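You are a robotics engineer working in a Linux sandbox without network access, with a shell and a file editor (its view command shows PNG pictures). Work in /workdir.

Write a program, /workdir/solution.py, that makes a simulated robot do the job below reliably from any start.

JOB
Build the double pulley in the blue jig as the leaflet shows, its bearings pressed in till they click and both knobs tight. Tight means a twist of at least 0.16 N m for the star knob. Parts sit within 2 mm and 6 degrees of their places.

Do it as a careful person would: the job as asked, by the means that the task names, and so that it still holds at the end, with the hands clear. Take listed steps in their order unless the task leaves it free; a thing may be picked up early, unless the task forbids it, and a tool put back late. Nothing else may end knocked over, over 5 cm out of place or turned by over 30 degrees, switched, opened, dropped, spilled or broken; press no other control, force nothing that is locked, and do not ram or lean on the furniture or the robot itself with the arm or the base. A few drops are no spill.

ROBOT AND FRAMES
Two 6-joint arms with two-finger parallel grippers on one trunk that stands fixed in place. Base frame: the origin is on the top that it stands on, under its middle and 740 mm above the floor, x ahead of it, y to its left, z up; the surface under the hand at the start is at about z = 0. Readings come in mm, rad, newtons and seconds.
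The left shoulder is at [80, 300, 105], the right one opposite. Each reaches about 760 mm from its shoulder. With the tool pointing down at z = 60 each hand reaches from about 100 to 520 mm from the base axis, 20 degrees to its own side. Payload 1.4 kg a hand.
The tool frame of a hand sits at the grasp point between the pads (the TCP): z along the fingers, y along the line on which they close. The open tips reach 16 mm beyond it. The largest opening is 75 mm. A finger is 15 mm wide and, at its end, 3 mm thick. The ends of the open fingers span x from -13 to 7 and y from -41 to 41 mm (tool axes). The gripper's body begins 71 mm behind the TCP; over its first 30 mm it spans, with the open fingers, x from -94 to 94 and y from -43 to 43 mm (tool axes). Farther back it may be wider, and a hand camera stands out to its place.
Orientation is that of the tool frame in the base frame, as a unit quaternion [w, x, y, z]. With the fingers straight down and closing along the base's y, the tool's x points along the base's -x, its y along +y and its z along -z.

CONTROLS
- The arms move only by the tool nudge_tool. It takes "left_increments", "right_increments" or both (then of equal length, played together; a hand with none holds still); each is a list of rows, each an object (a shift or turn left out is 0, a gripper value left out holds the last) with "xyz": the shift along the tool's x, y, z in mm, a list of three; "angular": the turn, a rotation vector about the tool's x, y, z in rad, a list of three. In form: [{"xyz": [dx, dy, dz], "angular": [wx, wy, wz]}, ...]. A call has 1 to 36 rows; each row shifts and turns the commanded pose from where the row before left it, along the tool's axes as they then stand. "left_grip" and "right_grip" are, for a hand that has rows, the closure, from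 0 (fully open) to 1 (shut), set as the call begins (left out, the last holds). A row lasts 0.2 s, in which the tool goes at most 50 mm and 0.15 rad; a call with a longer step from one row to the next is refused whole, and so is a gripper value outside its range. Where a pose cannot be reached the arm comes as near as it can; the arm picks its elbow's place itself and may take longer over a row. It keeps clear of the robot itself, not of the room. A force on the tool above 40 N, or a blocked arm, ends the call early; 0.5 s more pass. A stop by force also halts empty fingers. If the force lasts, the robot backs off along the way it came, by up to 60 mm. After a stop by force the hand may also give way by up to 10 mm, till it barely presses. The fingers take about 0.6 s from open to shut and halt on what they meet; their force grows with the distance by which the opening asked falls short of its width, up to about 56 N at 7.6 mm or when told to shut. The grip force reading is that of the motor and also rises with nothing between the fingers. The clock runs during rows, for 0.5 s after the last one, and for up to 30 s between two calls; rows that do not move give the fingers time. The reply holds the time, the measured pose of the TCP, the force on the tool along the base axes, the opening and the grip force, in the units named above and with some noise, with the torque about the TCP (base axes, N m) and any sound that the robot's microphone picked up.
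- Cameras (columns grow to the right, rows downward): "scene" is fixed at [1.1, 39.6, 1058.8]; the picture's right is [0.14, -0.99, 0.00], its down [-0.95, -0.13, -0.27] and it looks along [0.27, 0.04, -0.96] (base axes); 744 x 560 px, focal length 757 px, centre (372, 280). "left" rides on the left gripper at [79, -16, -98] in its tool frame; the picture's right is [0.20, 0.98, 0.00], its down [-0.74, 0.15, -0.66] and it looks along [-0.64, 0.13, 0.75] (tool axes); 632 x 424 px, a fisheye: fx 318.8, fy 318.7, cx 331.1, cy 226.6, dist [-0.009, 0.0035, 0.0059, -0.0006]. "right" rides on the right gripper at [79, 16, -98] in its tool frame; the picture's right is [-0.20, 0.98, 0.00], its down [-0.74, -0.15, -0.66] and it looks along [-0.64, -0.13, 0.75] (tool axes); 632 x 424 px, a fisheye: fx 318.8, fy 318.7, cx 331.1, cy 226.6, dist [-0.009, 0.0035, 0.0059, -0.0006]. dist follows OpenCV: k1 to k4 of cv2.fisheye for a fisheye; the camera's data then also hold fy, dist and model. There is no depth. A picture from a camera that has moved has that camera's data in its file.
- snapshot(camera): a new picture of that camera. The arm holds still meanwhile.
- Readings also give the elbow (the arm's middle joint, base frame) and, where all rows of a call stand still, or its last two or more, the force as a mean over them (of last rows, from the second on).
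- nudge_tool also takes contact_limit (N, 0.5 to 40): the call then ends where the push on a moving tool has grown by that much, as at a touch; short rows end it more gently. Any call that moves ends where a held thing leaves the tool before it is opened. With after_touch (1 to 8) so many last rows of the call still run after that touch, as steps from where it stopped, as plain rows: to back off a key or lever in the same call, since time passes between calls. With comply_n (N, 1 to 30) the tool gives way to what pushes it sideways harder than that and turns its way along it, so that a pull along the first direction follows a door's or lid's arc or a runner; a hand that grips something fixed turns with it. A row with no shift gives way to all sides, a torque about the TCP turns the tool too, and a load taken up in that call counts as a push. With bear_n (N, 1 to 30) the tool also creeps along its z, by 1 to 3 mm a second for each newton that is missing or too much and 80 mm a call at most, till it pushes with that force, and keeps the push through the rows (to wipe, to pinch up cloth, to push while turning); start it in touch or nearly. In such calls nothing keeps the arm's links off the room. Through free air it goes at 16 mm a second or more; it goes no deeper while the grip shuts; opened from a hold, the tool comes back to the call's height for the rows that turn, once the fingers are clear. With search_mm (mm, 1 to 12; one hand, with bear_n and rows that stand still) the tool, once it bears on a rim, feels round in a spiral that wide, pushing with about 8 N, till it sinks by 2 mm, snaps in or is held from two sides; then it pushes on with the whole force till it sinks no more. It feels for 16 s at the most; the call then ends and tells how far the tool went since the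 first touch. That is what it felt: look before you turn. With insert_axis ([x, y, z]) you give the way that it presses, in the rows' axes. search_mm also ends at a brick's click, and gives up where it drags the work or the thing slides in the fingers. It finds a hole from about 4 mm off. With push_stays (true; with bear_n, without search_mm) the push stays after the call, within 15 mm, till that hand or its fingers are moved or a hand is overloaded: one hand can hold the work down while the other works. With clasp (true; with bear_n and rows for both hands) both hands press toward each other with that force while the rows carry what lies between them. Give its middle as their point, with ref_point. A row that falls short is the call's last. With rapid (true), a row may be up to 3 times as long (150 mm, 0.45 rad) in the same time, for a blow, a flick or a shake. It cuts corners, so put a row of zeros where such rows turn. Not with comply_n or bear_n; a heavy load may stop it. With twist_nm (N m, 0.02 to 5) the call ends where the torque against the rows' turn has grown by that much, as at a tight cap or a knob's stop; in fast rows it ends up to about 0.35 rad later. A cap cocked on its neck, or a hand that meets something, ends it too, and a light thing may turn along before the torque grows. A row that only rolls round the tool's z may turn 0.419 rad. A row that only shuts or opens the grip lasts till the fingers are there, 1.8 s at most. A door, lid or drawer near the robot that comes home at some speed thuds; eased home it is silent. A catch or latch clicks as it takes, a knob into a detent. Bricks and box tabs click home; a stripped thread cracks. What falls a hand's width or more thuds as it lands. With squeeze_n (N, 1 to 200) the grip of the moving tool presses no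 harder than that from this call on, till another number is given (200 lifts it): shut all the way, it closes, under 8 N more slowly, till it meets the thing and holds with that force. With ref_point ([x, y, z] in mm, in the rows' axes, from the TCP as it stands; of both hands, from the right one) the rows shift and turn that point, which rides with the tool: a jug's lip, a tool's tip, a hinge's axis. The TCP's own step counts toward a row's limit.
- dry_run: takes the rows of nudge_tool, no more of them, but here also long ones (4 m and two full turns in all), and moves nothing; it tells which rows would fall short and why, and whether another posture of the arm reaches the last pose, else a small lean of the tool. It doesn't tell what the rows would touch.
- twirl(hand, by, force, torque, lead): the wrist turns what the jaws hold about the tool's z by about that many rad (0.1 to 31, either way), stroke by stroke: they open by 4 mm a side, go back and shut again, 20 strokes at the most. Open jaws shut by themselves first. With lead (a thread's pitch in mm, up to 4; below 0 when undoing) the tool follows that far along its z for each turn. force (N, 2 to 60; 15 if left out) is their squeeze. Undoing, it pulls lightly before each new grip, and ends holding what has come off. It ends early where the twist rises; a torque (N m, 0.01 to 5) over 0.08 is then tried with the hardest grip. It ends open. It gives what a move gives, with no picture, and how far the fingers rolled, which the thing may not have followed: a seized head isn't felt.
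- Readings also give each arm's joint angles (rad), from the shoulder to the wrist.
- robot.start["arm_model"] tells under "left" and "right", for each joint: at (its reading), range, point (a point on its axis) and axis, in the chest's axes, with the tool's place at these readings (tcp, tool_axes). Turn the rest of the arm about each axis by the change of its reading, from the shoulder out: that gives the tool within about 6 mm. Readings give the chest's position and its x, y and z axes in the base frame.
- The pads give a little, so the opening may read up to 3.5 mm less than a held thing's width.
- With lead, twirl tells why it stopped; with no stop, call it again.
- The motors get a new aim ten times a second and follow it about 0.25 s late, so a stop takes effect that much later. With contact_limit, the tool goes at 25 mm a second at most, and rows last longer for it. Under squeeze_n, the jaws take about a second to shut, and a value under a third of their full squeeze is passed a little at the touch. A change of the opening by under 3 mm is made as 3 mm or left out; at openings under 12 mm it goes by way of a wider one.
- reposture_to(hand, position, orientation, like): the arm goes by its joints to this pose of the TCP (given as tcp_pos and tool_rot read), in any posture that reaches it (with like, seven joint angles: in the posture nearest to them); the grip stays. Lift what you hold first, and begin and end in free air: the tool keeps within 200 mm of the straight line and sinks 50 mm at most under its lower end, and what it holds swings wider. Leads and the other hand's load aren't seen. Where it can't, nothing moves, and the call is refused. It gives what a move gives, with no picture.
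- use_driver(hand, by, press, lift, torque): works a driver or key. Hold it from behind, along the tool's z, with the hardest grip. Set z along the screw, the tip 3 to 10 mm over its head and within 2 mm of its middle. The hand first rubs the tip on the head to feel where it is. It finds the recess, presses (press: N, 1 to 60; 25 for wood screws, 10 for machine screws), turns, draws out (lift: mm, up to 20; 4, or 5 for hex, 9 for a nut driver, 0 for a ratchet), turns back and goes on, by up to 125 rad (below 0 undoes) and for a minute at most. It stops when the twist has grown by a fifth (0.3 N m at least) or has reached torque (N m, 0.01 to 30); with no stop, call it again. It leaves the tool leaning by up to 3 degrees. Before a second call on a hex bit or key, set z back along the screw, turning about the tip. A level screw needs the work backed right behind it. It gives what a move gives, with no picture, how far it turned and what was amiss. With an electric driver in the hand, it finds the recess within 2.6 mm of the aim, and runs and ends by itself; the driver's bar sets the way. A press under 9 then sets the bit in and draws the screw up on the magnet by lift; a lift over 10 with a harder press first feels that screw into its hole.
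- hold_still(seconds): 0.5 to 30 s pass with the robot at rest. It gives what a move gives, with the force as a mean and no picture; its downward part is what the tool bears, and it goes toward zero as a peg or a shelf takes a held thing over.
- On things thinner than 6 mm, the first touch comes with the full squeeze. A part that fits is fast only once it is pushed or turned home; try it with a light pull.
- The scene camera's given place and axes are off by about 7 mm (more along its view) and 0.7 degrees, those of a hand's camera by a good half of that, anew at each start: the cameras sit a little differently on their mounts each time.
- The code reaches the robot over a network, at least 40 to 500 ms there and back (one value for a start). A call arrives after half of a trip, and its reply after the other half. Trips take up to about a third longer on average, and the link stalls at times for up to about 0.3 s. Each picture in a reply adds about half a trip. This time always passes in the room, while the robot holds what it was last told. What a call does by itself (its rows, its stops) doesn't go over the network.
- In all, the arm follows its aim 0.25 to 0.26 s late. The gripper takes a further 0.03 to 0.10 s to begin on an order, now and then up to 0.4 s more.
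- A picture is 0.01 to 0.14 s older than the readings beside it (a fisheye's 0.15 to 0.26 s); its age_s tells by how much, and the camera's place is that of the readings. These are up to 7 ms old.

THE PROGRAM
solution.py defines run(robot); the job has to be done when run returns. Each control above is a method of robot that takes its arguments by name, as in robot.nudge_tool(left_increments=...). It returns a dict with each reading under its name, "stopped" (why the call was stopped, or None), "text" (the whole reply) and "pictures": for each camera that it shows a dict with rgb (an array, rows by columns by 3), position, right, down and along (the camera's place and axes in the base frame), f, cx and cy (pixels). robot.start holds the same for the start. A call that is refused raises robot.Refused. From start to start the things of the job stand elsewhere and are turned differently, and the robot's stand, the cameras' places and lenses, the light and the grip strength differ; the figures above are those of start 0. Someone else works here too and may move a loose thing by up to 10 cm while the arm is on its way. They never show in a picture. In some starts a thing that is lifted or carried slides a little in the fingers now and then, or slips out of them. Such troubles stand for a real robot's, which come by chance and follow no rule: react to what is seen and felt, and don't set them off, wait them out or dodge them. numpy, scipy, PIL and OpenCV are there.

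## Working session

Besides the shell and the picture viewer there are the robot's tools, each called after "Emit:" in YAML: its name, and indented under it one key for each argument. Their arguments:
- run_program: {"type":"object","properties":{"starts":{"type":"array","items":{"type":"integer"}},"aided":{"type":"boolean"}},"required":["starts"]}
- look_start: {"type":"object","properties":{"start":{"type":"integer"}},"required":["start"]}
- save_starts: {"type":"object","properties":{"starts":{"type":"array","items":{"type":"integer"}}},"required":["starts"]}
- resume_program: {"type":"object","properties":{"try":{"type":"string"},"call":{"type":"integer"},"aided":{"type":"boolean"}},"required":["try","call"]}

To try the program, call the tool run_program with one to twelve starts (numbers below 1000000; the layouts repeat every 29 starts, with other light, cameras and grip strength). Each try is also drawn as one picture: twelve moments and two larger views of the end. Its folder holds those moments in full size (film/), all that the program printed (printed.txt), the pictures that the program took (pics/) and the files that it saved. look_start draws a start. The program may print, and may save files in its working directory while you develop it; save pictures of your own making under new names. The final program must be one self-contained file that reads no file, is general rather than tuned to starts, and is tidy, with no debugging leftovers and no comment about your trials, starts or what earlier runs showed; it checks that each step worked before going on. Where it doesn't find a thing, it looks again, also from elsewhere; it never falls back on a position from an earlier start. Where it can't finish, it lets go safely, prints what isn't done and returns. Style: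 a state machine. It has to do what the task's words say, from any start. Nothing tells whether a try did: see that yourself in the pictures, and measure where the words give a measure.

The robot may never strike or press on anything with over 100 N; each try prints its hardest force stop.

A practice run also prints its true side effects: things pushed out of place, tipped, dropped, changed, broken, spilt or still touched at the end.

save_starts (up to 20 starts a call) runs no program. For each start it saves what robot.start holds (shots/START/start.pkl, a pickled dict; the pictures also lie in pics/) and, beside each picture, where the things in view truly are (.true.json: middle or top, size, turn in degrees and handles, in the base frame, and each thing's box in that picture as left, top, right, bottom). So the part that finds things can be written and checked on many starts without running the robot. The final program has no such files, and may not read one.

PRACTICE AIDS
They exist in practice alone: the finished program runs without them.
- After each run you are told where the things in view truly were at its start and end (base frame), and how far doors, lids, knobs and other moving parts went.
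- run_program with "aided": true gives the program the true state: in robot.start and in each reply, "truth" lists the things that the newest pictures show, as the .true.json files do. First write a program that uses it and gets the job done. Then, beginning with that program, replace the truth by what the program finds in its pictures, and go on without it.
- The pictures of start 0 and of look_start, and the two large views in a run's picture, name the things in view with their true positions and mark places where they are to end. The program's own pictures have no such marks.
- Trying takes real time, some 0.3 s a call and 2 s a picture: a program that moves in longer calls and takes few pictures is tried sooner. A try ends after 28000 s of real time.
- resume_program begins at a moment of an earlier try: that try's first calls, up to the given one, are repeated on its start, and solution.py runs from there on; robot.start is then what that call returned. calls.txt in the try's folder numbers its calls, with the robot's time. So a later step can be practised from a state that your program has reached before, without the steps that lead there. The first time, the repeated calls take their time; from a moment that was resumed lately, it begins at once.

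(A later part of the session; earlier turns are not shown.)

```bash
cd /workdir && cp tmp/final_062.py solution.py && cat src/35_parts.py
```

```text
# ----------------------------------------------------------------------------
# The parts. A part's frame lies in the middle of its underside, z up.
# ----------------------------------------------------------------------------

class Kind:
    """A kind of part: its measures, how it shows on a map of the table, and its edges."""

    name = ''
    radius = height = 0.0
    rests_at = off_centre = 0.0
    core_radius = 12.0
    period = None
    least_score = 0.25
    least_share = 0.55
    press_opening = press_level = 0.0
    grip_turn = 6
    material, pieces, rims = '', (), ()
    tilt = 0.0

    @property
    def part(self):
        return self

    def score(self, plan):
        """For each cell, how much the map looks like this part standing there."""
        raise NotImplementedError

    def outline(self, eye):
        """The part's edges as seen from a point in its frame."""
        raise NotImplementedError

    def any_outline(self, eye):
        """The edges that show from any side: those of the part's pieces, and the rims on the face toward the eye."""
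        outline = silhouette(self.pieces, eye)
        for radius, level, *sides in self.rims:
            if (eye[2] - level) * np.sign(level - 1) > 0.45 * norm(eye):
                shaded = sides[1:] == ['darker', True]
                outline.circle(radius, level, *sides, keep=averted(eye, 0.3) if shaded else None, count=60 if shaded else 24)
        return outline

    def underside(self):
        return ring(self.radius, 0.0, 8)

    def core(self):
        """Points along the part's axis."""
        return np.linspace(0, self.height, 7)[:, None] * UP

    def guesses(self, plan, most=4):
        return [(score, flat_pose(*place, 0.0, self.rests_at))
                for score, place, _ in plan.peaks(self.score(plan), self.least_score, 1.5 * self.radius, most)]

    def fit(self, picture, part, spread, reaches, pivot=None):
        """The part in a picture, if it may be off its pose by spread: shifts and turns in the pivot's axes."""
        pivot, spread = part if pivot is None else pivot, np.array(spread, float)
        before, after = inverse(picture.pose) @ pivot, inverse(pivot) @ part
        free = np.eye(6)[(spread > 0) & ((np.arange(6) < 5) | (self.period is not None))]
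        outline = self.outline(inverse(before @ after)[:3, 3])
        return Fit(picture, outline, lambda x: before @ small_pose(x @ free) @ after, free @ spread, reaches, 1.5)

    def settle(self, picture, guess, reaches, level_spread=0.5):
        """The best fit of a part that lies about at a guessed pose, whichever way it is turned."""
        turns = np.arange(-1, 2) * self.period / 3 if self.period is not None and self.period < np.pi else [0.0]
        fits = [self.fit(picture, guess @ flat_pose(0, 0, turn), (5, 5, level_spread, 0, 0, 0.5), reaches) for turn in turns]
        return max(fits, key=lambda fit: fit.merit)

    def grip(self, yaw, pitch):
        """The hand's poses in the part's frame when it grips the part."""
        slope, rise = np.abs(np.tan(pitch)) + 1e-6, self.touch_level - self.tip_level
        ahead = np.where(pitch >= 0, rise * slope - np.minimum(0.5 * rise * (slope + 1 / slope), PAD_HALF),
                         np.minimum(0.35 * rise / slope, PAD_HALF)) - self.off_centre
        return on_corner(np.stack([ahead * np.cos(yaw), ahead * np.sin(yaw), self.tip_level + 0 * ahead], -1), yaw, pitch)


def on_corner(place, yaw, pitch):
    """The hand's poses with a place midway between the lowest corners of its fingertips."""
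    rot = tool_rot(yaw, pitch)
    return pose(place - np.where(pitch >= 0, PAD_HALF, -PAD_HALF)[..., None] * rot[..., 0] - TIP * rot[..., 2], rot)


def facing(eye, least):
    """Chooses the outward directions that point toward an eye by more than least."""
    return lambda out: out[:, :2] @ eye[:2] > least * norm(eye[:2])


def averted(eye, least):
    return facing(-eye, least)


class Bolt(Kind):
    name, radius, height, period = 'axle bolt', 10.0, 51.0, np.pi / 3
    tip_level, touch_level, width, gape = 17.0, 24.0, 10.0, 30.0
    least_score, least_share = 0.25, 0.6
    pieces = (rod(4.9, 6.2, 51, 16), 'any', 'lighter'), (rod(9.8, 0, 6.2, 6), 'any', 'lighter')
    material = 'steel glare'

    def score(self, plan):
        head = ramp(plan.ring('steel', 6.4, 5, 8.5), 0.15, 0.7) * plan.ring('table', 3, 14, 19, 0.6)
        return head * plan.ring('grey black', 45, 0, 4) * (1 - 0.7 * plan.ring('grey black', 47, 10.5, 13.5))

    def outline(self, eye):
        outline = Outline()
        for outward in HEX_FLATS:
            if outward @ eye > -0.85 * norm(eye[:2]) or norm(eye[:2]) < 0.05 * eye[2]:
                middle, along = 8.5 * outward + 6.2 * UP, 3.4 * np.cross(UP, outward)
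                outline.line(middle - along, middle + along, outward, 'steel', 'other', 5)
        across = np.cross(UP, eye) / norm(eye[:2])
        for outward in (across, -across):
            outline.line(4.9 * outward + 38 * UP, 4.9 * outward + 49 * UP, outward, 'grey black', 'other', 6)
        return outline.circle(4.4, 50.8, 'grey black', 'other', keep=averted(eye, 0.4), count=20)


class Plate(Kind):
    name, radius, height, rests_at, period = 'side plate', 67.0, 3.0, 16.0, 2 * np.pi
    tip_level, touch_level, width, gape = -2.0, 1.5, 55.6, 72.0
    least_score, press_opening, press_level, grip_turn = 0.5, 6.0, 3.0, 180
    pieces = (np.array([(x, y, z) for x in (-66, 66) for y in (-27.8, 27.8) for z in (0, 3)]), 'paint', 'other'),
    material = 'paint'
    holes = np.array([[40.0, 0, 0], [-40.0, 0, 0]])
    shape = np.array([27.8, 67.8, 67.8, 14.0, 5.4])

    def any_outline(self, eye):
        return self.outline(eye)

    def underside(self):
        return np.array([(x, y, 0.0) for x in (-66, -33, 0, 33, 66) for y in (-26, 26)])

    def guesses(self, plan, most=3):
        coarse = Plan(plan.picture, plan.cells[0, 0], plan.cells[-1, -1], 5.0)
        yaws = np.radians(np.arange(-180, 0, 7.5))
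        scores = coarse.slabs('paint', 19, (64, 27), 12, yaws)
        return [(score, flat_pose(*place, yaws[scores[(slice(None), *index)].argmax()] + turn, self.rests_at))
                for score, place, index in coarse.peaks(scores.max(0), self.least_score, 55, most) for turn in (0, np.pi)]

    def outline(self, eye):
        half, nose, tail, corner, hole = self.shape
        edge = Outline().circle(half, 3, 'paint', 'other', keep=lambda out: out[:, 0] > 0, count=32, centre=(nose - half, 0))
        edge.line((-tail, corner - half + 2, 3), (-tail, half - corner - 2, 3), (-1, 0, 0), 'paint', 'other', 5)
        for sign in (-1, 1):
            edge.line((corner - tail, sign * half, 3), (nose - half, sign * half, 3), (0, sign, 0), 'paint', 'other', 16)
            edge.circle(corner, 3, 'paint', 'other', keep=lambda out: (out[:, 0] < 0) & (sign * out[:, 1] > 0),
                        count=24, centre=(corner - tail, sign * (half - corner)))
        edge.points[((eye - edge.points) * edge.outward).sum(1) > 0, 2] = 0
        for centre in self.holes:
            edge.circle(hole, 3, 'paint', 'other', True, facing(eye - centre, 0.0), 16, centre[:2])
        return edge


class Bush(Kind):
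    name, radius, height = 'flanged bush', 13.0, 9.0
    tip_level, touch_level, width, gape = 4.8, 7.2, 15.0, 32.0
    press_opening, press_level = 19.0, 2.5
    pieces = (rod(12.9, 0, 2.4), 'brass glare', 'other'), (rod(7.5, 2.4, 8.7), 'brass glare', 'other')
    material = 'brass glare'
    rims = (5.4, 0, 'brass glare', 'any', True), (5.4, 8.5, 'brass glare', 'any', True)

    def score(self, plan):
        flange = plan.ring('brass', 2, 8, 12) + 0.6 * plan.ring('glare', 2, 8, 12) * ramp(plan.ring('brass', 5, 0, 14), 0, 0.1)
        return flange * plan.ring('table', 0, 17, 22, 0.6)

    def outline(self, eye):
        if norm(eye) > 175:
            outline = Outline().circle(13, 0, 'brass glare', 'other', keep=facing(eye, 0))
            outline.circle(13, 2.5, 'brass glare', 'other', keep=lambda out: averted(eye, 0)(out) & ~averted(eye, 0.85)(out))
            return outline.circle(5.4, 8.5, 'brass glare', 'darker', True, count=16)
        sides, slant = ('brass glare black', 'table jig paint'), norm(eye[:2]) / eye[2]
        outline = Outline().circle(12.9, 0, 'brass glare', 'other', keep=facing(eye, 0.6))
        outline.circle(12.9, 1.3, *sides, keep=lambda out: facing(eye, -0.3)(out) & ~facing(eye, 0.6)(out))
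        if slant > 0.9:
            outline.circle(12.9, 2.3, *sides, keep=lambda out: averted(eye, 0.3)(out) & ~averted(eye, 0.75)(out))
            return outline.circle(7.5, 8.5, *sides, keep=averted(eye, 0.6), count=40)
        outline.circle(12.9, 2.3, *sides, keep=averted(eye, 0.3))
        sides = 'brass black', 'table jig paint white'
        return outline.circle(5.5, 8.3, *sides, True, facing(eye, 0.55), 24).circle(5.5, 0, *sides, True, averted(eye, 0.55), 24)


class Wheel(Kind):
    name, radius, height = 'pulley wheel', 29.0, 16.0
    tip_level, touch_level, width, gape = 1.2, 9.0, 58.0, 75.0
    least_score, press_opening, press_level = 0.45, 45.0, 16.0
    shape = np.array([29.1, 14.2, 28.9, 0.0])
    pieces = (rod(29, 0, 14.6), 'black', 'other'),
    material = 'black'
    rims = (7.8, 0, 'black', 'darker', True), (14.6, 16, 'black', 'darker', True)

    def score(self, plan):
        return plan.ring('black', 16, 17, 27) * plan.ring('table', 8, 37, 44, 0.6)

    def outline(self, eye):
        rim, top, lower_rim, bottom = self.shape
        outline = Outline().circle(rim, top, 'black', 'other', keep=averted(eye, 0.05), count=64)
        return outline.circle(lower_rim, bottom, 'black', 'other', keep=facing(eye, 0.15), count=64)


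class Bearing(Kind):
    name, radius, height = 'ball bearing', 14.5, 10.0
    tip_level, touch_level, width, gape = 4.0, 7.5, 29.0, 45.0
    press_opening, press_level = 18.0, 10.0
    shape = np.array([12.27, 7.95])
    pieces = (rod(14.5, 0, 10), 'any', 'any'),
    material = 'steel glare seal'
    rims = [(radius, level, 'seal', 'other', hole) for radius, hole in ((12.27, False), (7.95, True)) for level in (0, 10)]

    @staticmethod
    def seal_score(plan):
        return plan.ring('seal', 10, 8.5, 12) * (1 - plan.ring('seal', 10, 0, 6)) * (1 - plan.ring('seal wood', 10, 15, 19))

    def score(self, plan):
        return self.seal_score(plan) * ramp(plan.ring('table', 5, 21, 26, 0.6), 0.1, 0.6)

    def outline(self, eye):
        outline = Outline().circle(self.shape[0], 10, 'seal', 'other', count=40)
        return outline.circle(self.shape[1], 10, 'seal', 'other', True, count=28)


class Spacer(Kind):
    name, radius, height = 'spacer', 10.0, 8.0
    tip_level, touch_level, width, gape = 2.0, 5.5, 20.0, 36.0
    press_opening, press_level = 14.5, 8.0
    shape = np.array([10.0, 5.3])
    pieces = (rod(10, 0, 8), 'grey', 'any'),
    material = 'steel'
    rims = (5.3, 0, 'grey', 'any', True), (5.3, 8, 'grey', 'any', True)

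    def score(self, plan):
        return plan.ring('white', 8, 6, 9.5) * (1 - 0.9 * plan.ring('white', 8, 0, 3.5)) * plan.ring('table', 4, 16, 21, 0.6)

    def outline(self, eye):
        if norm(eye) > 175:
            outline = Outline().circle(self.shape[0], 8, 'white', 'darker', count=36)
            return outline.circle(self.shape[1], 8, 'white', 'darker', True, count=24)
        outline = Outline().circle(self.shape[0], 8, 'grey', 'any', keep=averted(eye, 0.2), count=40)
        outline.circle(self.shape[0], 0, 'grey', 'any', keep=facing(eye, 0.3), count=40)
        return outline.circle(self.shape[1], 8, 'grey', 'any', True, count=24)


class Washer(Kind):
    name, radius, height, rests_at = 'washer', 13.5, 2.5, 16.0
    tip_level, touch_level, width, gape = -2.3, 1.3, 27.0, 37.0
    press_opening, press_level = 18.0, 2.5
    shape = np.array([13.42, 5.5])
    pieces = (rod(13.42, 0, 2.5), 'grey glare', 'other'),
    material = 'steel glare'
    rims = (5.5, 2.5, 'grey glare', 'other', True),

    def score(self, plan):
        return (plan.ring('steel glare', 18.5, 7.5, 12.5) * plan.ring('wood table', 12, 18, 22, 0.6)
                * ramp(plan.ring('wood', 8, 16, 26), 0.05, 0.3))

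    def outline(self, eye):
        steel = 'steel glare' if norm(eye) > 175 else 'grey glare'
        outline = Outline().circle(self.shape[0], 2.5, steel, 'other', count=40)
        return outline.circle(self.shape[1], 2.5, steel, 'other', True, count=20)


class Knob(Kind):
    name, radius, height, period = 'star knob', 19.0, 21.0, 2 * np.pi / 5
    tip_level, touch_level, width, gape = 5.0, 15.0, 35.0, 52.0
    off_centre, core_radius, grip_turn = 2.5, 18.0, 36
    pieces = [(np.vstack([rod(3.8, 9, 19.5, 12) + 14.7 * out, rod(6, 8.5, 20.5, 12) + 8.5 * out]), 'black', 'other')
              for out in ring(1.0, 0.0, 5)]
    pieces.append((rod(10.5, 0, 8.5), 'brass glare', 'other'))
    material = 'black brass glare'
    rims = (10.5, 0, 'brass glare', 'other'), (6, 0, 'brass glare', 'other', True), (8.8, 20.5, 'brass glare', 'darker')
    shape = np.array([8.8, 6.0, 20.5, 18.4, 20.0, 8.0, 3.8])

    def score(self, plan):
        return (ramp(plan.ring('brass glare', 21, 5.5, 8.5), 0.05, 0.5) * plan.ring('black', 17, 10.5, 14)
                * plan.ring('table', 10, 26, 32, 0.6))

    def outline(self, eye):
        insert, hole, top, lobe, high, low, tip = self.shape
        outline = Outline().circle(insert, top, 'brass glare', 'darker', count=28)
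        outline.circle(hole, top, 'brass glare', 'darker', True, count=16)
        for out in ring(1.0, 0.0, 5):
            for keep, level in ((averted(eye, 0.1), high), (facing(eye, 0.1), low)):
                outline.circle(tip, level, 'black', 'other', keep=lambda normals: keep(normals) & (normals @ out > 0.4),
                               count=20, centre=(lobe - tip) * out[:2])
        return outline


class Fallen(Kind):
    """A part as it may lie after a fall, tipped about y. This frame lies on the table, under the point to grip it by.

    Let go with a tilt of no more than rights_within, the part falls onto a better side."""

    least_share = 0.6

    def __init__(self, part, tilt=0.0, middle=(0, 0, 0), width=0.0, rights_within=0.0):
        self.whole, self.name, self.tilt, self.rights_within = part, part.name, tilt, rights_within
        rot, corners = spin(1, tilt), np.vstack([piece[0] for piece in part.pieces])
        self.lie = pose((-(rot @ middle)[0], 0, -(corners @ rot[2]).min()), rot)
        self.corners = apply(self.lie, corners)
        self.radius, self.height = norm(self.corners[:, :2]).max(), self.corners[:, 2].max()
        self.period, self.grip_turn = (part.period, part.grip_turn) if tilt in (0, np.pi) else (2 * np.pi, 180)
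        if tilt:
            self.touch_level = apply(self.lie, middle)[2]
            self.tip_level, self.width, self.gape = max(self.touch_level - 6, 1.0), width, min(width + 22, 75.0)
        else:
            self.touch_level, self.tip_level, self.width, self.gape = part.touch_level, part.tip_level, part.width, part.gape
            self.off_centre = part.off_centre

    @property
    def part(self):
        return self.whole

    def underside(self):
        return self.corners[::len(self.corners) // 24 + 1] if self.tilt else self.part.underside()

    def core(self):
        return apply(self.lie, self.part.core())

    def guesses(self, plan, most=4, level=0.0):
        low, high = self.corners.min(0), self.corners.max(0)
        middle, half = (low + high) * [0.5, 0, 0], (high - low)[:2] * [0.43, 0.2 if self.part is BOLT else 0.4]
        yaws = np.radians(np.arange(0, 180, 15)) if self.grip_turn == 180 else np.zeros(1)
        scores = plan.slabs(self.part.material, level + 0.6 * self.height, half, 14, yaws)
        scores *= 0.4 + 0.6 * plan.ring(GROUND, level, 0.8 * self.radius, self.radius + 16, 0.6) ** 2
        return [(score, flat_pose(*place, yaws[scores[(slice(None), *index)].argmax()] + turn, level) @ pose(-middle))
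                for score, place, index in plan.peaks(scores.max(0), self.least_score, self.radius, most)
                for turn in ((0, np.pi) if len(yaws) > 1 else (0,))]

    def outline(self, eye):
        return Outline().include(self.part.any_outline(apply(inverse(self.lie), eye)), self.lie)

    def edge(self, picture, part):
        """The outer edge, as a picture has it for a pose of this frame."""
        eye = apply(inverse(part @ self.lie), picture.pose[:3, 3])
        return Outline().include(silhouette(self.part.pieces, eye), self.lie)

    def settle(self, picture, guess, reaches, level_spread=0.5):
        """The part may also lie askew, or on top of something."""
        rough = super().settle(picture, guess, reaches, level_spread)
        flat = self.fit(picture, rough.pose, (3, 3, level_spread, 0, 0, 0.3), (4, 2))
        askew = flat
        for steps in (reaches, (3, 2)):
            askew = self.fit(picture, askew.pose, (14, 14, 14, 0.25, 0.25, 0.3), steps)
        edge = self.edge(picture, askew.pose)
        askew.merit -= 0.15 * picture.share('table', apply(askew.pose, edge.points + 3 * edge.outward)) - 0.03
        fit = askew if askew.merit > flat.merit and -3 < askew.pose[2, 3] < 68 and askew.pose[2, 2] > 0.8 else flat
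        plain = self.stands_out(picture, askew.pose)
        fit.share, fit.merit = plain * fit.share, plain * fit.merit
        return fit

    def stands_out(self, picture, part):
        """From 0 to 1: whether a picture has the part's own colours within its edge, and ground around it."""
        edge = self.edge(picture, part)
        around, within = (apply(part, edge.points + step * edge.outward) for step in (3, -2))
        return (ramp(picture.share(GROUND, around), 0.2, 0.55) * ramp(picture.share(self.part.material, within), 0.1, 0.3)
                * ramp(-picture.share('jig', within), -0.8, -0.45))


class FallenPlate(Fallen):
    """It may also have come to lie on the ends of the bolts."""

    def guesses(self, plan, most=4):
        return super().guesses(plan, most) + super().guesses(plan, 1, 55.0)


class FallenBearing(Fallen):
    """It is told by its seals."""

    def guesses(self, plan, most=4):
        if self.tilt:
            return super().guesses(plan, most)
        peaks = plan.peaks(BEARING.seal_score(plan), self.least_score, 20, most)
        return [(score, flat_pose(*place)) for score, place, _ in peaks]

    def outline(self, eye):
        return super().outline(eye) if self.tilt else BEARING.outline(eye)

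    def stands_out(self, picture, part):
        level = BEARING.height * (apply(inverse(part @ self.lie), picture.pose[:3, 3])[2] > 0)
        seal, bore = (picture.share('seal', apply(part @ self.lie, ring(radius, level, 24))) for radius in (10.1, 5))
        return ramp(seal - bore, 0.1, 0.3)


class LyingBolt(Fallen):
    least_score = 0.2

    def settle(self, picture, guess, reaches, level_spread=0.5):
        """What shows beside its shank tells how high it lies; a plate there may be on its rest or on the table."""
        fit, eye = self.place_by_areas(picture, guess, 9.0), picture.pose[:3, 3]
        beside = apply(fit.pose, np.column_stack(mesh(np.arange(-20, 13, 4), (-9, 9), 0)))
        ground, plate = JIG_TOP * min(2 * picture.share('jig wood', beside), 1), picture.share('paint', beside)
        sight = (eye - fit.pose[:3, 3]) / (eye[2] - fit.pose[2, 3])
        levels = {ground + plate * (PLATE.height + under) for under in (0, PLATE.rests_at)}
        fits = [self.place_by_areas(picture, shifted(fit.pose, (level - fit.pose[2, 3]) * sight), 4.5) for level in levels]
        return max(fits, key=lambda fit: fit.merit)

    def place_by_areas(self, picture, guess, reach):
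        """Its flanks mirror the ground, so its bright ridge, its head and the ground around it are fitted, not edges."""
        colours, view, edge = Colours(picture.rgb(0.7)), picture.open_view(), self.edge(picture, guess)
        x, y, yaw = mesh(*[np.arange(-reach, reach + 0.1, 1.5)] * 2, np.arange(-0.25, 0.26, 0.05))
        poses = guess @ pose(np.stack([x, y, 0 * x], -1), spin(2, yaw))

        def mean(image, points):
            pixels = picture.project(apply(poses, points))
            return picture.sample((image * view).astype(np.float32), pixels).sum(-1) / max(len(points), 1)

        around = Colours(picture.sample(picture.rgb(), picture.project(apply(guess, edge.points + 9 * edge.outward))))
        usual = {name: np.average(around.value, weights=around[name] + 1e-6) + 1e-3 for name in GROUND.split()}
        tinges = {name: ramp(colours[name], 0, 0.35) for name in usual}
        plain = np.max([tinges[name] * ramp(colours.value / value, 0.72, 0.92) for name, value in usual.items()], 0)
        ground = np.max(list(tinges.values()), 0)
        steel = colours[BOLT.material] * (1 - 0.5 * ground)
        ridge = apply(self.lie, np.linspace(2, 49, 24)[:, None] * UP) + 3.5 * UP
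        head = (edge.points - 1.5 * edge.outward)[apply(inverse(self.lie), edge.points)[:, 2] < 6.3]
        scores = (mean(steel, ridge) * ramp(mean(ground, edge.points + 4 * edge.outward), 0.5, 0.85)
                  * (0.3 + 0.7 * mean(1 - plain, head)) * (0.5 + 0.5 * mean(plain, edge.points + 2.5 * edge.outward)))
        best = poses[scores.argmax()]
        return SimpleNamespace(pose=best, local=inverse(picture.pose) @ best, share=1.2 * scores.max(), merit=0.6 * scores.max())


GROUND = 'table wood jig paint'
BOLT, PLATE, BUSH, WHEEL, BEARING, SPACER, WASHER, KNOB = KINDS = (
    Bolt(), Plate(), Bush(), Wheel(), Bearing(), Spacer(), Washer(), Knob())
POSTURES = {
    BOLT: (BOLT, LyingBolt(BOLT, 1.65, (0, 0, 38), 10, 0.06)),
    PLATE: (FallenPlate(PLATE),),
    BUSH: (Fallen(BUSH), Fallen(BUSH, np.pi, (0, 0, 1), 26, 1.15), Fallen(BUSH, np.pi / 2, (0, 0, 1), 26, 0.6)),
    WHEEL: (Fallen(WHEEL), Fallen(WHEEL, np.pi, (0, 0, 6), 58, 1.15), Fallen(WHEEL, np.pi / 2, (0, 0, 8), 58, 0.6)),
    BEARING: (FallenBearing(BEARING), FallenBearing(BEARING, np.pi / 2, (0, 0, 5), 29, 0.6)),
    SPACER: (Fallen(SPACER), Fallen(SPACER, np.pi / 2, (0, 0, 4), 20, 0.6)),
    WASHER: (Fallen(WASHER),),
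    KNOB: (Fallen(KNOB), Fallen(KNOB, np.pi, (0, 0, 12), 35, 1.6), Fallen(KNOB, 1.06, (-4.5, 0, 14), 35, 0.2),
           Fallen(KNOB, np.pi / 2, (-4.5, 0, 14), 35, 0.2), Fallen(KNOB, -np.pi / 2, (-4.5, 0, 14), 35, 0.2))}


def in_line(eye, core, other, within):
    """Whether an eye has the middle of one part's core in line with another's core."""
    sight = core.mean(0) - eye
    return norm(np.cross(other - eye, sight / norm(sight))).min() < within


def find_parts(picture, kinds, middle, reach):
    """The parts that a picture shows within reach of a point: their kinds, scores and fits."""
    plan, fits, found = Plan(picture, middle[:2] - reach, middle[:2] + reach, 2.0), [], []
    for kind in kinds:
        reaches = (16, 8, 4, 2) if kind.part is PLATE else (5, 2) if kind in KINDS else (10, 5, 2)
        fits += [(kind, score, kind.settle(picture, guess, reaches)) for score, guess in kind.guesses(plan)]
    for kind, score, fit in sorted(fits, key=lambda entry: -entry[2].merit):
        eye, core = picture.pose[:3, 3], apply(fit.pose, kind.core())
        if fit.share >= kind.least_share and not any(
                in_line(eye, core, apply(known.pose, other.core()), max(14, kind.part.radius / 2))
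                for other, _, known in found if other.part is kind.part):
            found.append((kind, score, fit))
    return found
```

```bash
cd /workdir && cat src/80_job.py src/90_run.py; cat tmp/t36.py
```

```text
# ----------------------------------------------------------------------------
# The job, as a state machine: each state does its step and returns the next.
# ----------------------------------------------------------------------------

class Job:
    MOST_SETBACKS = 25
    MOST_ATTEMPTS = 50
    MOST_PRESSES = MOST_DRAGS = 4
    MOST_STROKES = 70
    SEATED_WITHIN = 3.0
    EMPTY_BELOW = 4.5

    def __init__(self, robot):
        self.robot, self.hands = robot, Hands(robot)
        self.room = self.hands.room
        self.steps, self.filled = leaflet_steps(), []
        self.move = self.fitter = self.winder = self.seen = self.lost_at = None
        self.after_setback = self.survey
        self.on_axle = False
        self.presses, self.hidden = [], []
        self.setbacks = self.attempts = self.looks = self.drags = self.strokes = self.clicks_before = 0

    def run(self, state=None):
        state = state or self.survey
        while state is not None:
            try:
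                note('>>', state.__name__)
                state = state()
            except (Setback, ValueError, self.robot.Refused) as trouble:
                print('Setback:', trouble)
                note('SETBACK', trouble, _tb.format_exc() if isinstance(trouble, ValueError) else '')
                self.setbacks += 1
                state = self.recover if self.setbacks <= self.MOST_SETBACKS else self.give_up

    def clicks(self):
        return sum(arm.clicks for arm in self.hands.arms)

    def open_seats(self):
        """The seats of the leaflet's first step that isn't done."""
        steps = ([seat for seat in seats if seat not in self.filled] for seats in self.steps)
        return next(filter(None, steps), [])

    def survey(self):
        self.hands.survey()
        self.after_setback, self.lost_at = self.choose, self.room.jig[:3, 3]
        for _ in range(10):
            missing = [kind for kind in KINDS if len(self.room.loose(kind)) < 2]
            if missing:
                self.hands.search(missing)
        return self.choose

    def choose(self):
        """Settles on the next seat, and on the part, the hand and the grip for it."""
        seats = self.open_seats()
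        self.after_setback, self.on_axle, self.presses = self.choose, False, []
        self.attempts += 1
        if not seats:
            return self.finish
        if self.attempts > self.MOST_ATTEMPTS:
            return self.give_up
        checkpoint(self, 'choose')
        kind = seats[0].kind
        things = self.room.covers(kind, self.hidden) if self.hidden else self.room.surest(kind)
        if self.hidden and not things:
            return self.inspect
        if not self.hidden and len(things) < self.room.wanted[kind] and self.looks < 3:
            return self.search
        self.move = move = self.hands.best_move(seats, things)
        if move is None:
            return self.search
        note('DO', move.seat.name, move.arm.side, move.cost, move.relay, move.thing.pose[:2, 3], move.thing.kind.tilt, 'pitch', np.arccos(-move.grip[2, 2]))
        return self.approach

    def search(self):
        """Looks for a part that is missing; one that stays so may have fallen over."""
        kind = self.open_seats()[0].kind
        self.looks += 1
        if self.looks > 4:
            self.room.fallen[kind] = self.lost_at, min(Room.SCATTER + 30 * (self.looks - 4), 700)
        self.hands.search([kind])
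        return self.choose

    def lose(self, place, fallen=None):
        """A part isn't where it was: it has to be looked for round there."""
        self.looks, self.lost_at = 0, place
        self.room.unsearch(place)
        if fallen:
            self.room.fallen[fallen.part] = place, Room.SCATTER

    def approach(self):
        """Goes over the part and looks whether it and its neighbours are still there."""
        hands, arm, thing, grip = self.hands, self.move.arm, self.move.thing, self.move.grip
        kind, was, planned, was_hemmed_in = thing.kind, thing.pose, hands.pick_costs(arm, thing, grip), self.to_drag()
        hands.failed_grips.append((arm.side, thing.pose @ grip))
        hands.go_over(arm, hands.above(arm, thing.pose @ grip), thing.kind.gape)
        picture = arm.look()
        if hands.look_at(picture, thing, (12, 6, 3, 2), 0.5, thing.kind.least_share):
            thing.quality = 1.0 if kind in KINDS else thing.quality
            hands.failed_grips.pop()
        else:
            self.room.things.remove(thing)
            self.lose(thing.pose[:3, 3])
        self.room.drop_ghosts(picture)
        self.room.add_parts(picture, thing.pose[:3, 3], 140)
        if thing not in self.room.things or thing.kind is not kind:
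            return self.choose
        if was_hemmed_in and self.to_drag():
            return self.drag
        if turn_between(thing.pose, was) > 1 or hands.pick_costs(arm, thing, grip) > planned + 1.2:
            return self.choose
        return self.drag if self.to_drag() else self.grip

    def to_drag(self):
        return self.drags < self.MOST_DRAGS and self.hands.hemmed_in(self.move)

    def drag(self):
        self.drags += 1
        self.hands.drag(self.move.thing)
        return self.inspect if self.hidden else self.choose

    def grip(self):
        hands, arm, thing, grip = self.hands, self.move.arm, self.move.thing, self.move.grip
        hands.failed_grips.append((arm.side, thing.pose @ grip))
        hands.come_down(arm, shifted(thing.pose @ grip, 20 * UP))
        if not hands.look_at(arm.look(), thing, (6, 3, 2), 3.0, 0.4):
            raise Setback('the %s does not show under the hand' % thing.kind.name)
        hands.take(arm, thing, grip)
        hands.failed_grips.pop()
        self.clicks_before = self.clicks()
        if self.move.relay or self.hidden:
            return self.relay
        return self.tip_upright if thing.kind.tilt else self.start_thread if thing.kind is KNOB else self.put_on

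    def relay(self):
        self.hands.set_down(self.move.arm, self.move.seat)
        return self.inspect if self.hidden else self.after_setback

    def tip_upright(self):
        """Turns the hand with a part that had fallen over, and lets it go so that it lands on a better side."""
        arm = self.move.arm
        self.hands.bring_down(arm, self.hands.tipping_pose(arm))
        self.lose(apply(arm.hand, TIP_POINT), arm.load.kind)
        self.hands.let_go(arm)
        return self.choose

    def put_on(self):
        self.fitter = Fitter(self.hands, self.move.arm, self.move.seat)
        self.after_setback = self.inspect
        if not self.fitter.get_past(self.move.seat.catches[0]):
            raise Setback('the %s does not go on' % self.move.seat.name)
        self.on_axle, self.after_setback = True, self.check
        return self.lower

    def lower(self):
        self.fitter.lower()
        self.hands.let_go(self.move.arm)
        return self.check

    def check(self):
        """Looks whether the part lies in its seat; where that isn't plain, the fingertips feel for it."""
        seat = self.move.seat
        self.seen = self.hands.see_on_axle(self.move.arm, seat)
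        if self.seen is None:
            return self.press if self.on_axle and seat.kind.press_opening else self.look_again
        if seat.kind is KNOB:
            return self.take_hold
        plain = seat.kind is BOLT or (self.on_axle and seat.kind is not BEARING)
        return self.seated if plain and self.seen[2, 3] < self.SEATED_WITHIN else self.press

    def look_again(self):
        """Looks at the seat from another side; if it stays empty, the part is lost."""
        if len(self.presses) >= 2:
            return self.inspect
        self.move.arm, _ = self.hands.face_seat(self.move.seat, FULL_OPENING, self.presses)
        return self.check

    def press(self):
        """Presses a bearing till it clicks, or nudges another part down."""
        seat = self.move.seat
        if len(self.presses) >= self.MOST_PRESSES:
            return self.take_off if seat.kind is PLATE else self.give_up
        force = (30 if seat.kind is BEARING else 9) + 2 * len(self.presses)
        self.move.arm, felt = self.hands.press(seat, force, self.presses)
        note('felt', felt)
        if felt < -self.EMPTY_BELOW:
            return self.inspect
        self.on_axle = True
        if seat.kind is BEARING and self.clicks() == self.clicks_before:
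            return self.press
        return self.seated if felt < self.SEATED_WITHIN else self.check

    def take_off(self):
        """A plate that stays up on the ends of the bolts is to be taken up again, like one that has fallen."""
        self.lose(self.room.jig[:3, 3], PLATE)
        self.room.add_parts(self.move.arm.look(), self.room.jig[:3, 3], 140)
        return self.choose

    def start_thread(self):
        self.winder = Winder(self.hands, self.move.arm, self.move.seat)
        self.winder.set_on()
        self.on_axle, self.after_setback = True, self.check
        self.winder.catch_thread()
        return self.wind

    def take_hold(self):
        """Brings the hand back to a knob that is on its bolt but not yet tight."""
        self.presses = []
        self.winder.take_hold(self.seen)
        if self.winder.to_go > 6.5:
            self.winder.catch_thread()
        return self.wind

    def wind(self):
        self.strokes += 1
        if self.strokes > self.MOST_STROKES:
            return self.give_up
        self.winder.go_back()
        self.winder.check_progress()
        return self.tighten if self.winder.wind() else self.wind

    def tighten(self):
        if not self.winder.tighten():
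            return self.wind
        self.hands.let_go(self.winder.arm)
        seen = self.hands.see_on_axle(self.winder.arm, self.move.seat)
        if seen is not None and seen[2, 3] > self.SEATED_WITHIN + 1:
            raise Setback('the %s is stiff before it is down' % self.move.seat.name)
        return self.seated

    def seated(self):
        seat = self.move.seat
        self.room.build(seat.kind, self.room.jig @ seat.pose(seat.level))
        self.filled.append(seat)
        self.attempts = self.looks = self.drags = self.strokes = 0
        return self.inspect if seat.kind is KNOB else self.choose

    def inspect(self):
        """After a jolt, looks whether the top part on each axle is still there; one that isn't is to be put back."""
        self.after_setback, self.hidden = self.inspect, []
        tops = {axle: seat for seat in self.filled for axle in seat.axles}
        missing = [seat for seat in dict.fromkeys(tops.values()) if seat.kind is not KNOB and not self.hands.finds_seated(seat)]
        places = [(self.room.jig @ seat.pose(seat.level))[:3, 3] for seat in missing]
        if any(self.room.covers(seat.kind, places) for seat in self.open_seats()):
            self.hidden = places
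        if self.hidden or not missing:
            return self.choose
        for seat, place in zip(missing, places):
            self.filled.remove(seat)
            self.room.unbuild(seat.kind, place)
            self.lose(place, seat.kind)
        return self.inspect

    def recover(self):
        """Gets the hands clear after a setback. A part on its axle is let go; any other is kept and laid down."""
        for arm in self.hands.arms:
            if arm.load is not None and not arm.holds():
                place = apply(arm.hand, TIP_POINT)
                note('DROP', arm.load.kind.name, place, truths(arm.load.kind.name))
                self.lose(place, arm.load.kind)
                if self.room.in_jig(place, 10) and arm.load.kind.part is not KNOB:
                    self.after_setback = self.check
                elif self.room.in_jig(place, 90) and not self.on_axle:
                    self.after_setback = self.inspect
            if arm.holds() and not self.on_axle:
                self.hands.rise(arm)
            elif arm.load is not None or arm.side not in self.hands.parked:
                self.hands.let_go(arm)
        return self.relay if any(arm.holds() for arm in self.hands.arms) else self.after_setback

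    def give_up(self):
        """Lays down what the hands hold, draws them back, and tells what isn't done."""
        for arm in self.hands.arms:
            for step in (self.lay_down, self.hands.let_go, self.hands.park):
                try:
                    step(arm)
                except (Setback, ValueError, self.robot.Refused) as trouble:
                    print('Setback:', trouble)
        print('Not done:', ', '.join(seat.name for seats in self.steps for seat in seats if seat not in self.filled))

    def lay_down(self, arm):
        if arm.holds() and not self.on_axle:
            self.hands.set_down(arm, self.move.seat)

    def finish(self):
        self.after_setback = self.finish
        for arm in self.hands.arms:
            self.hands.park(arm)
        print('Done.')


def run(robot):
    Job(robot).run()
exec(open('/workdir/dev/sol.py').read())
ims=[]
for run,ns,K,loc in (('063_start378',[558,560,562,564,566,569,572],SPACER,(13,29,38.4)),('063_start376',[738,741,743,745,747],WASHER,(-3,33,58))):
    job,ps=placed(run,ns);k=POSTURES[K][0];at=job.room.jig@pose(loc)
    for p in ps:
        plan=Plan(p,at[:2,3]-170,at[:2,3]+170,2.0)
        G=[(round(s,2),g) for s,g in k.guesses(plan) if in_line(p.pose[:3,3],apply(g,k.core()),apply(at,k.core()),12)]
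        f=k.settle(p,at,(10,5,2));e=k.edge(p,f.pose)
        print(p.n,[(s,round(k.settle(p,g,(10,5,2)).share,2)) for s,g in G],'direct',(f.pose[:3,3]-at[:3,3]).round(),round(f.pose[2,2],2),round(f.share,2),'plain',round(k.stands_out(p,f.pose),2),round(p.share(GROUND,apply(f.pose,e.points+3*e.outward)),2),round(p.share(GROUND+' black seal',apply(f.pose,e.points+3*e.outward)),2))
        ims.append(cv2.resize(drawfit(p,f,3,30),(300,300)))
cv2.imwrite('tmp/a.png',np.vstack([np.hstack(ims[i:i+4]) for i in (0,4,8)])[...,::-1])
```

```bash
cd /workdir && cat src/50_room.py; cat src/27_plan.py; cat dev/sol.py | head -80
```

```text
# ----------------------------------------------------------------------------
# The room: what lies where, and how near a hand would come to it.
# ----------------------------------------------------------------------------

LEAFLET_HALF, LEAFLET_SLOPE, LEAFLET_LENGTH = 210.0, np.radians(60), 297.0
WRIST_POINTS = np.vstack([ring(34, level, 8) + [70, 0, 0] for level in (-32, 28)] + [ring(44, level, 10) for level in (40, 100)])


def hand_points(opening):
    """Points on the lower side of the fingers, the gripper, its camera and its motors."""
    profile = ((-94, -101), (-94, -71), (-70, -71), (-45, -71), (-15, -71), (20, -71), (60, -78), (94, -84), (94, -110))
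    body = [(x, y, z) for x, z in profile for y in (-43, -21, 0, 21, 43)] + [(0, -70, -90), (0, 70, -90)]
    wrist = np.vstack([ring(*size) for size in ((46, -120, 13), (50, -140, 13), (55, -160, 9))]) - [44, 0, 0]
    return np.vstack([finger_points(opening), body, wrist])


class Thing:
    """A part that lies loose, or seems to."""

    def __init__(self, kind, where):
        self.kind, self.pose = kind, where
        self.belief = self.quality = 0.0
        self.relays = 0

    @property
    def middle(self):
        return apply(self.pose, self.kind.core()).mean(0)[:2]

    def gap(self, points):
        """How far outside the part points are, as seen from above."""
        local = apply(inverse(flat_pose(*self.pose[:2, 3], yaw_of(self.pose))), points)[..., :2]
        return (np.abs(local) - [68, 28]).max(-1) if self.kind.part is PLATE else norm(local) - self.kind.radius


class Room:
    """A map of the table in the base frame, built up from the hands' pictures."""

    CELL, LOW, HIGH = 4.0, np.array([-160.0, -800.0]), np.array([880.0, 800.0])
    SCATTER = 170.0
    MARGINS = ((-8, 8.0), (-4, 4.0), (2, 6.0), (7, 1.0), (14, 0.3), (24, 0.1), (8, 1.5))

    def __init__(self, overview):
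        self.cells = Plan.grid(self.LOW, self.HIGH, self.CELL)
        self.overview = Plan(overview, self.LOW, self.HIGH, self.CELL).layer('table wood', 0, 0) > 0.6
        self.forget_ground()
        self.jig = self.leaflet = None
        self.things = []
        self.built = []
        self.wanted = dict.fromkeys(KINDS, 2)
        self.fallen = {}
        self.shoulders = {side: shoulder(side)[:2] for side in SIDES}

    def forget_ground(self):
        self.flat, self.bare, self.wood, self.white, self.seen, self.searched = np.zeros((6,) + self.cells.shape[:2], np.float32)

    def add_ground(self, picture):
        plan, eye = Plan(picture, self.LOW, self.HIGH, self.CELL), picture.pose[:3, 3]
        near = norm(self.cells - eye[:2]) < 2.2 * eye[2]
        seen = near * plan.level(0)[1]
        self.seen += seen
        self.bare += seen * plan.layer('table', 0, 0)
        self.wood += seen * plan.layer('wood', 0, 0)
        self.white += seen * plan.layer('white', 3, 0)
        self.flat = np.maximum(self.flat, near * plan.layer(GROUND, 0, 0))
        return plan

    def find_leaflet(self, plan):
        """Places the leaflet where white begins behind bare table, beyond the jig."""
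        bare, white = ((layer + 0.1) / (self.seen + 0.3) for layer in (self.bare, self.white))
        local = apply(inverse(self.jig), np.dstack([self.cells, 0 * self.seen]))
        behind, best = (np.abs(local[..., 0] - 200) < 100) & (np.abs(local[..., 1]) < 120), (0.0, None)
        for yaw in yaw_of(self.jig) + np.radians(np.arange(-15, 16, 1.5)):
            def strip(layer, near, far, inner, outer):
                def shape(x, y):
                    ahead, aside = x * np.cos(yaw) + y * np.sin(yaw), np.abs(y * np.cos(yaw) - x * np.sin(yaw))
                    return (ahead > near) & (ahead < far) & (aside >= inner) & (aside < outer)
                return plan.mean(layer, outer + 20, shape)
            score = (strip(white, 2, 16, 0, LEAFLET_HALF) * strip(bare, -16, -2, 0, LEAFLET_HALF) * behind
                     * (1 - 0.3 * strip(white, 2, 16, LEAFLET_HALF + 5, LEAFLET_HALF + 40)))
            if score.max() > best[0]:
                best = score.max(), flat_pose(*self.cells[np.unravel_index(score.argmax(), score.shape)], yaw)
        self.leaflet = best[1]

    def on_leaflet(self, place, margin=0.0):
        local = apply(inverse(self.leaflet), place)
        return (local[..., 0] > -margin) & (np.abs(local[..., 1]) < LEAFLET_HALF + margin)

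    def in_jig(self, place, margin=0.0):
        return (np.abs(apply(inverse(self.jig), place)[..., :2]) < JIG_HALF + margin).all(-1)

    def sightings(self, picture, middle, reach):
        """The wanted parts that a picture shows; round where one has fallen, it may lie in any posture."""
        found = [entry for entry in find_parts(picture, self.wanted, middle, reach) if not self.in_jig(entry[2].pose[:3, 3])]
        for part, (place, scatter) in self.fallen.items():
            found = [entry for entry in found if entry[0] is not part or np.abs(entry[2].pose[:2, 3] - place[:2]).max() > scatter]
            found += [(kind, score, fit) for kind, score, fit in find_parts(picture, POSTURES[part], place, scatter)
                      if not self.is_look_alike(kind, fit.pose, picture.pose[:3, 3])]
        return found

    def is_look_alike(self, kind, where, eye):
        """Whether what seems to be a fallen part is something that has been there before."""
        core = apply(where, kind.core())
        loose = [thing for part in self.wanted for thing in self.surest(part)
                 if part is not kind.part or (thing.kind is BOLT and kind.tilt)]
        known = [thing for thing in self.built + loose if thing.kind.part is not PLATE]
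        if kind.part is PLATE:
            known = [thing for thing in self.built if thing.kind is PLATE and thing.pose[2, 3] > where[2, 3] - 15]
        if any(in_line(eye, core, apply(thing.pose, thing.kind.core()), thing.kind.core_radius) for thing in known):
            return True
        return kind.tilt != 0 and (self.flat[norm(self.cells - core.mean(0)[:2]) < 8] - 0.6).sum() <= 0

    def add_parts(self, picture, middle=None, reach=280):
        """Notes the loose parts that a picture shows."""
        eye = picture.pose[:3, 3]
        middle = picture.on_level(picture.centre * [1, 0.5], 0) if middle is None else middle
        for kind, score, fit in self.sightings(picture, middle, reach):
            place, distance = fit.pose[:3, 3], norm(fit.local[:3, 3])
            if distance > 400 or self.on_leaflet(place, 0 if kind in KINDS else 8):
                continue
            new = Thing(kind, fit.pose)
            thing = next((old for old in self.things if old.kind.part is kind.part and norm(old.middle - new.middle) < 15), new)
            if thing is new:
                self.things.append(thing)
            quality = fit.merit * min(1.0, score / 0.6) * min(1.0, 260 / distance) ** 2
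            thing.belief += quality if kind in KINDS else 2 * quality
            if kind not in KINDS: note('fallen', kind.name, kind.tilt, place, fit.pose[2, 2], fit.share, fit.merit, quality, truths(kind.name, near=place))
            if quality > thing.quality:
                thing.kind, thing.quality = kind, quality
                thing.pose = flat_pose(*place[:2], yaw_of(fit.pose), kind.rests_at) if kind in KINDS else fit.pose
        inside = cv2.erode(picture.open_view(), np.ones((31, 31)), borderValue=0)
        pixels = picture.project(np.dstack([self.cells, 10 + 0 * self.seen]))
        self.searched += picture.sample(inside, pixels) * (norm(self.cells - eye[:2]) < min(250, 1.15 * eye[2]))

    def lift(self, thing):
        """A loose part has been taken up."""
        self.things.remove(thing)
        self.flat[norm(self.cells - thing.pose[:2, 3]) < thing.kind.radius + 6] = 1

    def lay(self, thing, spot):
        """A part has been laid on the bare table."""
        if thing.kind.rests_at:
            self.fallen.setdefault(thing.kind, (spot[:3, 3], self.SCATTER))
            thing.kind = POSTURES[thing.kind][0]
        thing.pose, thing.quality, thing.belief, thing.relays = spot, 0.3, 3.0, thing.relays + 1
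        self.things.append(thing)

    def build(self, kind, where):
        """A part has been put in its seat."""
        self.built.append(Thing(kind, where))
        self.things = [thing for thing in self.things if thing.kind.part is not kind or norm(thing.middle - where[:2, 3]) > 15]
        self.wanted[kind] -= 1
        if not self.wanted[kind]:
            del self.wanted[kind]
            self.fallen.pop(kind, None)
            self.things = [thing for thing in self.things if thing.kind.part is not kind]

    def unbuild(self, kind, place):
        """A part has left its seat."""
        self.built = [thing for thing in self.built if thing.kind is not kind or norm(thing.pose[:3, 3] - place) > 1]
        self.wanted[kind] = self.wanted.get(kind, 0) + 1

    def hints(self, overview, kinds):
        """The places at which the fixed camera seems to show parts of these kinds that are not known yet."""
        plan = Plan(overview, self.LOW, self.HIGH, 2.0)
        postures = [posture for kind in kinds for posture in (POSTURES[kind] if kind in self.fallen else (kind,))]
        return [guess[:2, 3] for kind in postures for _, guess in kind.guesses(plan, 6)
                if all(norm(thing.pose[:2, 3] - guess[:2, 3]) > 25 for thing in self.things if thing.belief > 0.45)]

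    def drop_ghosts(self, picture):
        """Forgets the loose parts in whose places a picture shows bare table."""
        table, view = Colours(picture.rgb(0.8))['table'].astype(np.float32), picture.open_view()
        for thing in [thing for thing in self.things if not thing.kind.tilt]:
            pixels = picture.project(apply(thing.pose, thing.kind.part.underside() * 0.7 + min(thing.kind.height, 6) * UP))
            if (norm(thing.pose[:3, 3] - picture.pose[:3, 3]) < 330 and picture.sample(view, pixels).min() > 0.9
                    and picture.sample(table, pixels).mean() > 0.6):
                note('ghost', thing.kind.name, thing.pose[:2, 3])
                self.things.remove(thing)

    def unsearch(self, place):
        """Counts the table as less searched, the more so the nearer to a place."""
        self.searched = np.minimum(self.searched, 3 * ramp(norm(self.cells - place[:2]), 50, 300) - 2)

    def loose(self, kind):
        """The parts of a kind that are believed in, the surest first."""
        sure = [thing for thing in self.things if thing.kind.part is kind and thing.belief > 0.45 and not any(
            other.belief > thing.belief and norm(other.middle - thing.middle) < 18 for other in self.things)]
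        return sorted(sure, key=lambda thing: -thing.belief)

    def surest(self, kind):
        return self.loose(kind)[:self.wanted[kind]]

    def bare_cells(self):
        return (self.bare > 0.6 * self.seen) & (self.seen > 0.5)

    def table_top(self):
        """The cells between those where the table or a wooden bench has been seen; walls may stand beyond them."""
        tops = self.overview | ((self.bare + self.wood > 0.6 * self.seen) & (self.seen > 0.5))
        bare = cv2.morphologyEx(tops.astype(np.uint8), cv2.MORPH_OPEN, np.ones((9, 9)))
        bare[norm(self.cells - [200, 0]) < 200] = 1
        rim = cv2.convexHull(cv2.findNonZero(bare))
        return cv2.fillConvexPoly(0 * bare, cv2.convexHull(np.vstack([rim, rim * [1, 0]]).astype(np.int32)), 1) > 0

    def widened(self, layer, margin):
        size = 2 * round(abs(margin) / self.CELL) + 1
        return (cv2.dilate if margin > 0 else cv2.erode)(layer, cv2.getStructuringElement(cv2.MORPH_ELLIPSE, (size, size)))

    def heights(self, without=None, open_axles=()):
        """Maps of how high things stand, widened by each of the margins; the last is of unknown clutter."""
        points = np.dstack([self.cells, 0 * self.seen])
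        known, heights = np.zeros((2,) + self.seen.shape, np.float32)

        def stand(where, height):
            heights[where] = np.maximum(heights[where], height[where] if np.ndim(height) else height)

        axles = apply(self.jig, AXLES[list(open_axles)]) if open_axles else np.zeros((0, 3))
        built = [thing for thing in self.built if np.all(norm(axles[:, :2] - thing.pose[:2, 3]) > 45)]
        for thing in built + [thing for kind in self.wanted for thing in self.loose(kind)]:
            gap = thing.gap(points)
            known[gap < 14] = 1
            if thing is not without:
                stand(gap < 0, thing.pose[2, 3] + thing.kind.height)
        strange = (self.flat < 0.5) & (self.seen > 0.5) & (known == 0)
        if self.jig is not None:
            strange &= ~self.in_jig(points, 10)
            stand(self.in_jig(points), JIG_TOP - 2)
            for collar in () if open_axles else apply(self.jig, AXLES):
                stand(norm(points - collar) < 16, COLLAR_TOP)
        if self.leaflet is not None:
            ahead = apply(inverse(self.leaflet), points)[..., 0]
            strange &= ~self.on_leaflet(points, 16)
            stand(self.on_leaflet(points, 6), np.minimum((ahead + 6) * np.tan(LEAFLET_SLOPE), LEAFLET_LENGTH))
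        stand(self.widened(np.uint8(self.table_top()), -12) == 0, 900)
        post = np.mean(list(self.shoulders.values()), 0) - [60, 0]
        strange &= norm(self.cells - post) > 60
        stand(norm(self.cells - post) < 42, 55)
        for place in self.shoulders.values():
            strange &= (np.abs(self.cells - place) > [52, 118]).any(-1)
            stand(norm(self.cells - place) < 40, 130)
        clutter = np.float32(82) * cv2.morphologyEx(strange.astype(np.uint8), cv2.MORPH_OPEN, np.ones((7, 7)))
        layers = [heights] * (len(self.MARGINS) - 1) + [clutter]
        return np.array([self.widened(layer, margin) for layer, (margin, _) in zip(layers, self.MARGINS)])

    def covers(self, kind, places):
        """The loose parts of a kind that may hide one of these places."""
        return [thing for thing in self.surest(kind) if any(thing.gap(place) < 8 for place in places)]

    def overhang(self, thing):
        """For a loose part: over 6 if something stands over it that it would take along when lifted."""
        lifted = shifted(thing.pose, (COLLAR_TOP + 1.5 - thing.pose[2, 3]) * UP)
        return self.crowding(self.heights(thing), apply(lifted, thing.kind.underside()))

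    def crowding(self, heights, points):
        """For sets of points: 0 if they are well clear, over 6 if they would touch."""
        index = np.clip(np.round((points[..., :2] - self.LOW) / self.CELL), 0, np.array(self.seen.shape) - 1).astype(int)
        under = heights[:, index[..., 0], index[..., 1]]
        return sum(cost * ((layer > 0) & (points[..., 2] < layer + margin / 2)).any(-1)
                   for layer, (margin, cost) in zip(under, self.MARGINS))


class Plan:
    """A picture as a map of the table: what materials it shows over each cell, at any height."""

    def __init__(self, picture, low, high, cell):
        self.picture, self.cell = picture, cell
        self.cells = self.grid(low, high, cell)
        self.colours, self.view = Colours(picture.rgb(0.8)), picture.open_view()
        self.materials, self.levels = {}, {}

    @staticmethod
    def grid(low, high, cell):
        return np.stack(np.meshgrid(*[np.arange(a, b, cell) for a, b in zip(low, high)], indexing='ij'), -1)

    def level(self, height):
        if height not in self.levels:
            points = np.dstack([self.cells, np.full(self.cells.shape[:2], height)])
            pixels = self.picture.project(points).astype(np.float32)
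            self.levels[height] = pixels, cv2.remap(self.view, pixels, None, cv2.INTER_LINEAR)
        return self.levels[height]

    def layer(self, material, height, unseen):
        """How much each cell shows the material; cells out of view get the value unseen."""
        if material not in self.materials:
            self.materials[material] = self.colours[material].astype(np.float32)
        pixels, seen = self.level(height)
        return cv2.remap(self.materials[material], pixels, None, cv2.INTER_LINEAR) * seen + unseen * (1 - seen)

    def mean(self, layer, reach, shape):
        """For each cell, the layer's mean over the offsets (x, y) at which shape holds."""
        steps = np.arange(-np.ceil(reach / self.cell), np.ceil(reach / self.cell) + 1) * self.cell
        kernel = shape(*np.meshgrid(steps, steps, indexing='ij')).astype(np.float32)
        return cv2.filter2D(layer, -1, kernel / kernel.sum(), borderType=cv2.BORDER_REPLICATE)

    def ring(self, material, height, inner, outer, unseen=0.3):
        return self.mean(self.layer(material, height, unseen), outer,
                         lambda x, y: (np.hypot(x, y) >= inner) & (np.hypot(x, y) <= outer))

    def slabs(self, material, height, half, margin, yaws):
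        """For each yaw and cell, how well a box of the material, with none of it around, fits there."""
        layer, scores = self.layer(material, height, 0.35), []
        for yaw in yaws:
            def beyond(x, y):
                return np.maximum(np.abs(x * np.cos(yaw) + y * np.sin(yaw)) - half[0],
                                  np.abs(y * np.cos(yaw) - x * np.sin(yaw)) - half[1])
            reach = norm(half) + 1.5 * margin
            inside = self.mean(layer, reach, lambda x, y: beyond(x, y) < 0)
            around = self.mean(layer, reach, lambda x, y: (beyond(x, y) > 2) & (beyond(x, y) < margin))
            scores.append(inside * (1 - around))
        return np.array(scores)

    def peaks(self, score, least, apart, most=4):
        """The best cells of a score: its value, the place and the index."""
        score, found = score.copy(), []
        while len(found) < most and score.max() > least:
            index = np.unravel_index(score.argmax(), score.shape)
            found.append((float(score[index]), self.cells[index], index))
            score[norm(self.cells - self.cells[index]) < apart] = 0
        return found


exec(open('/workdir/dev/off.py').read());exec(open('/workdir/dev/rec.py').read())
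def note(*a): print(*a)
def placed(run,ns,ck=None):
    """pictures of a run, placed by the arm models of a checkpoint"""
    import os
    cks=sorted(int(f[3:-4]) for f in os.listdir(f'/workdir/runs/{run}') if f.startswith('ck_'))
    job=restore(f'/workdir/runs/{run}/ck_{ck or max([c for c in cks if c<=min(ns)] or cks[:1])}.pkl');out=[]
    for e in load(run):
        for a in job.hands.arms:
            if a.side+'_tcp_pos' in e['reply']: a.read(e['reply'])
        if e['n'] in ns and e['name']=='snapshot' and 'scene' not in e['reply']['pictures']:
            a=[a for a in job.hands.arms if a.side in e['reply']['pictures']][0]
            p=Picture(getpic(e));p.joints,p.play,p.opening,p.n,p.arm,p.hand=a.joints,a.play,a.opening,e['n'],a,a.hand;out.append(a.place_picture(p))
    return job,out
```

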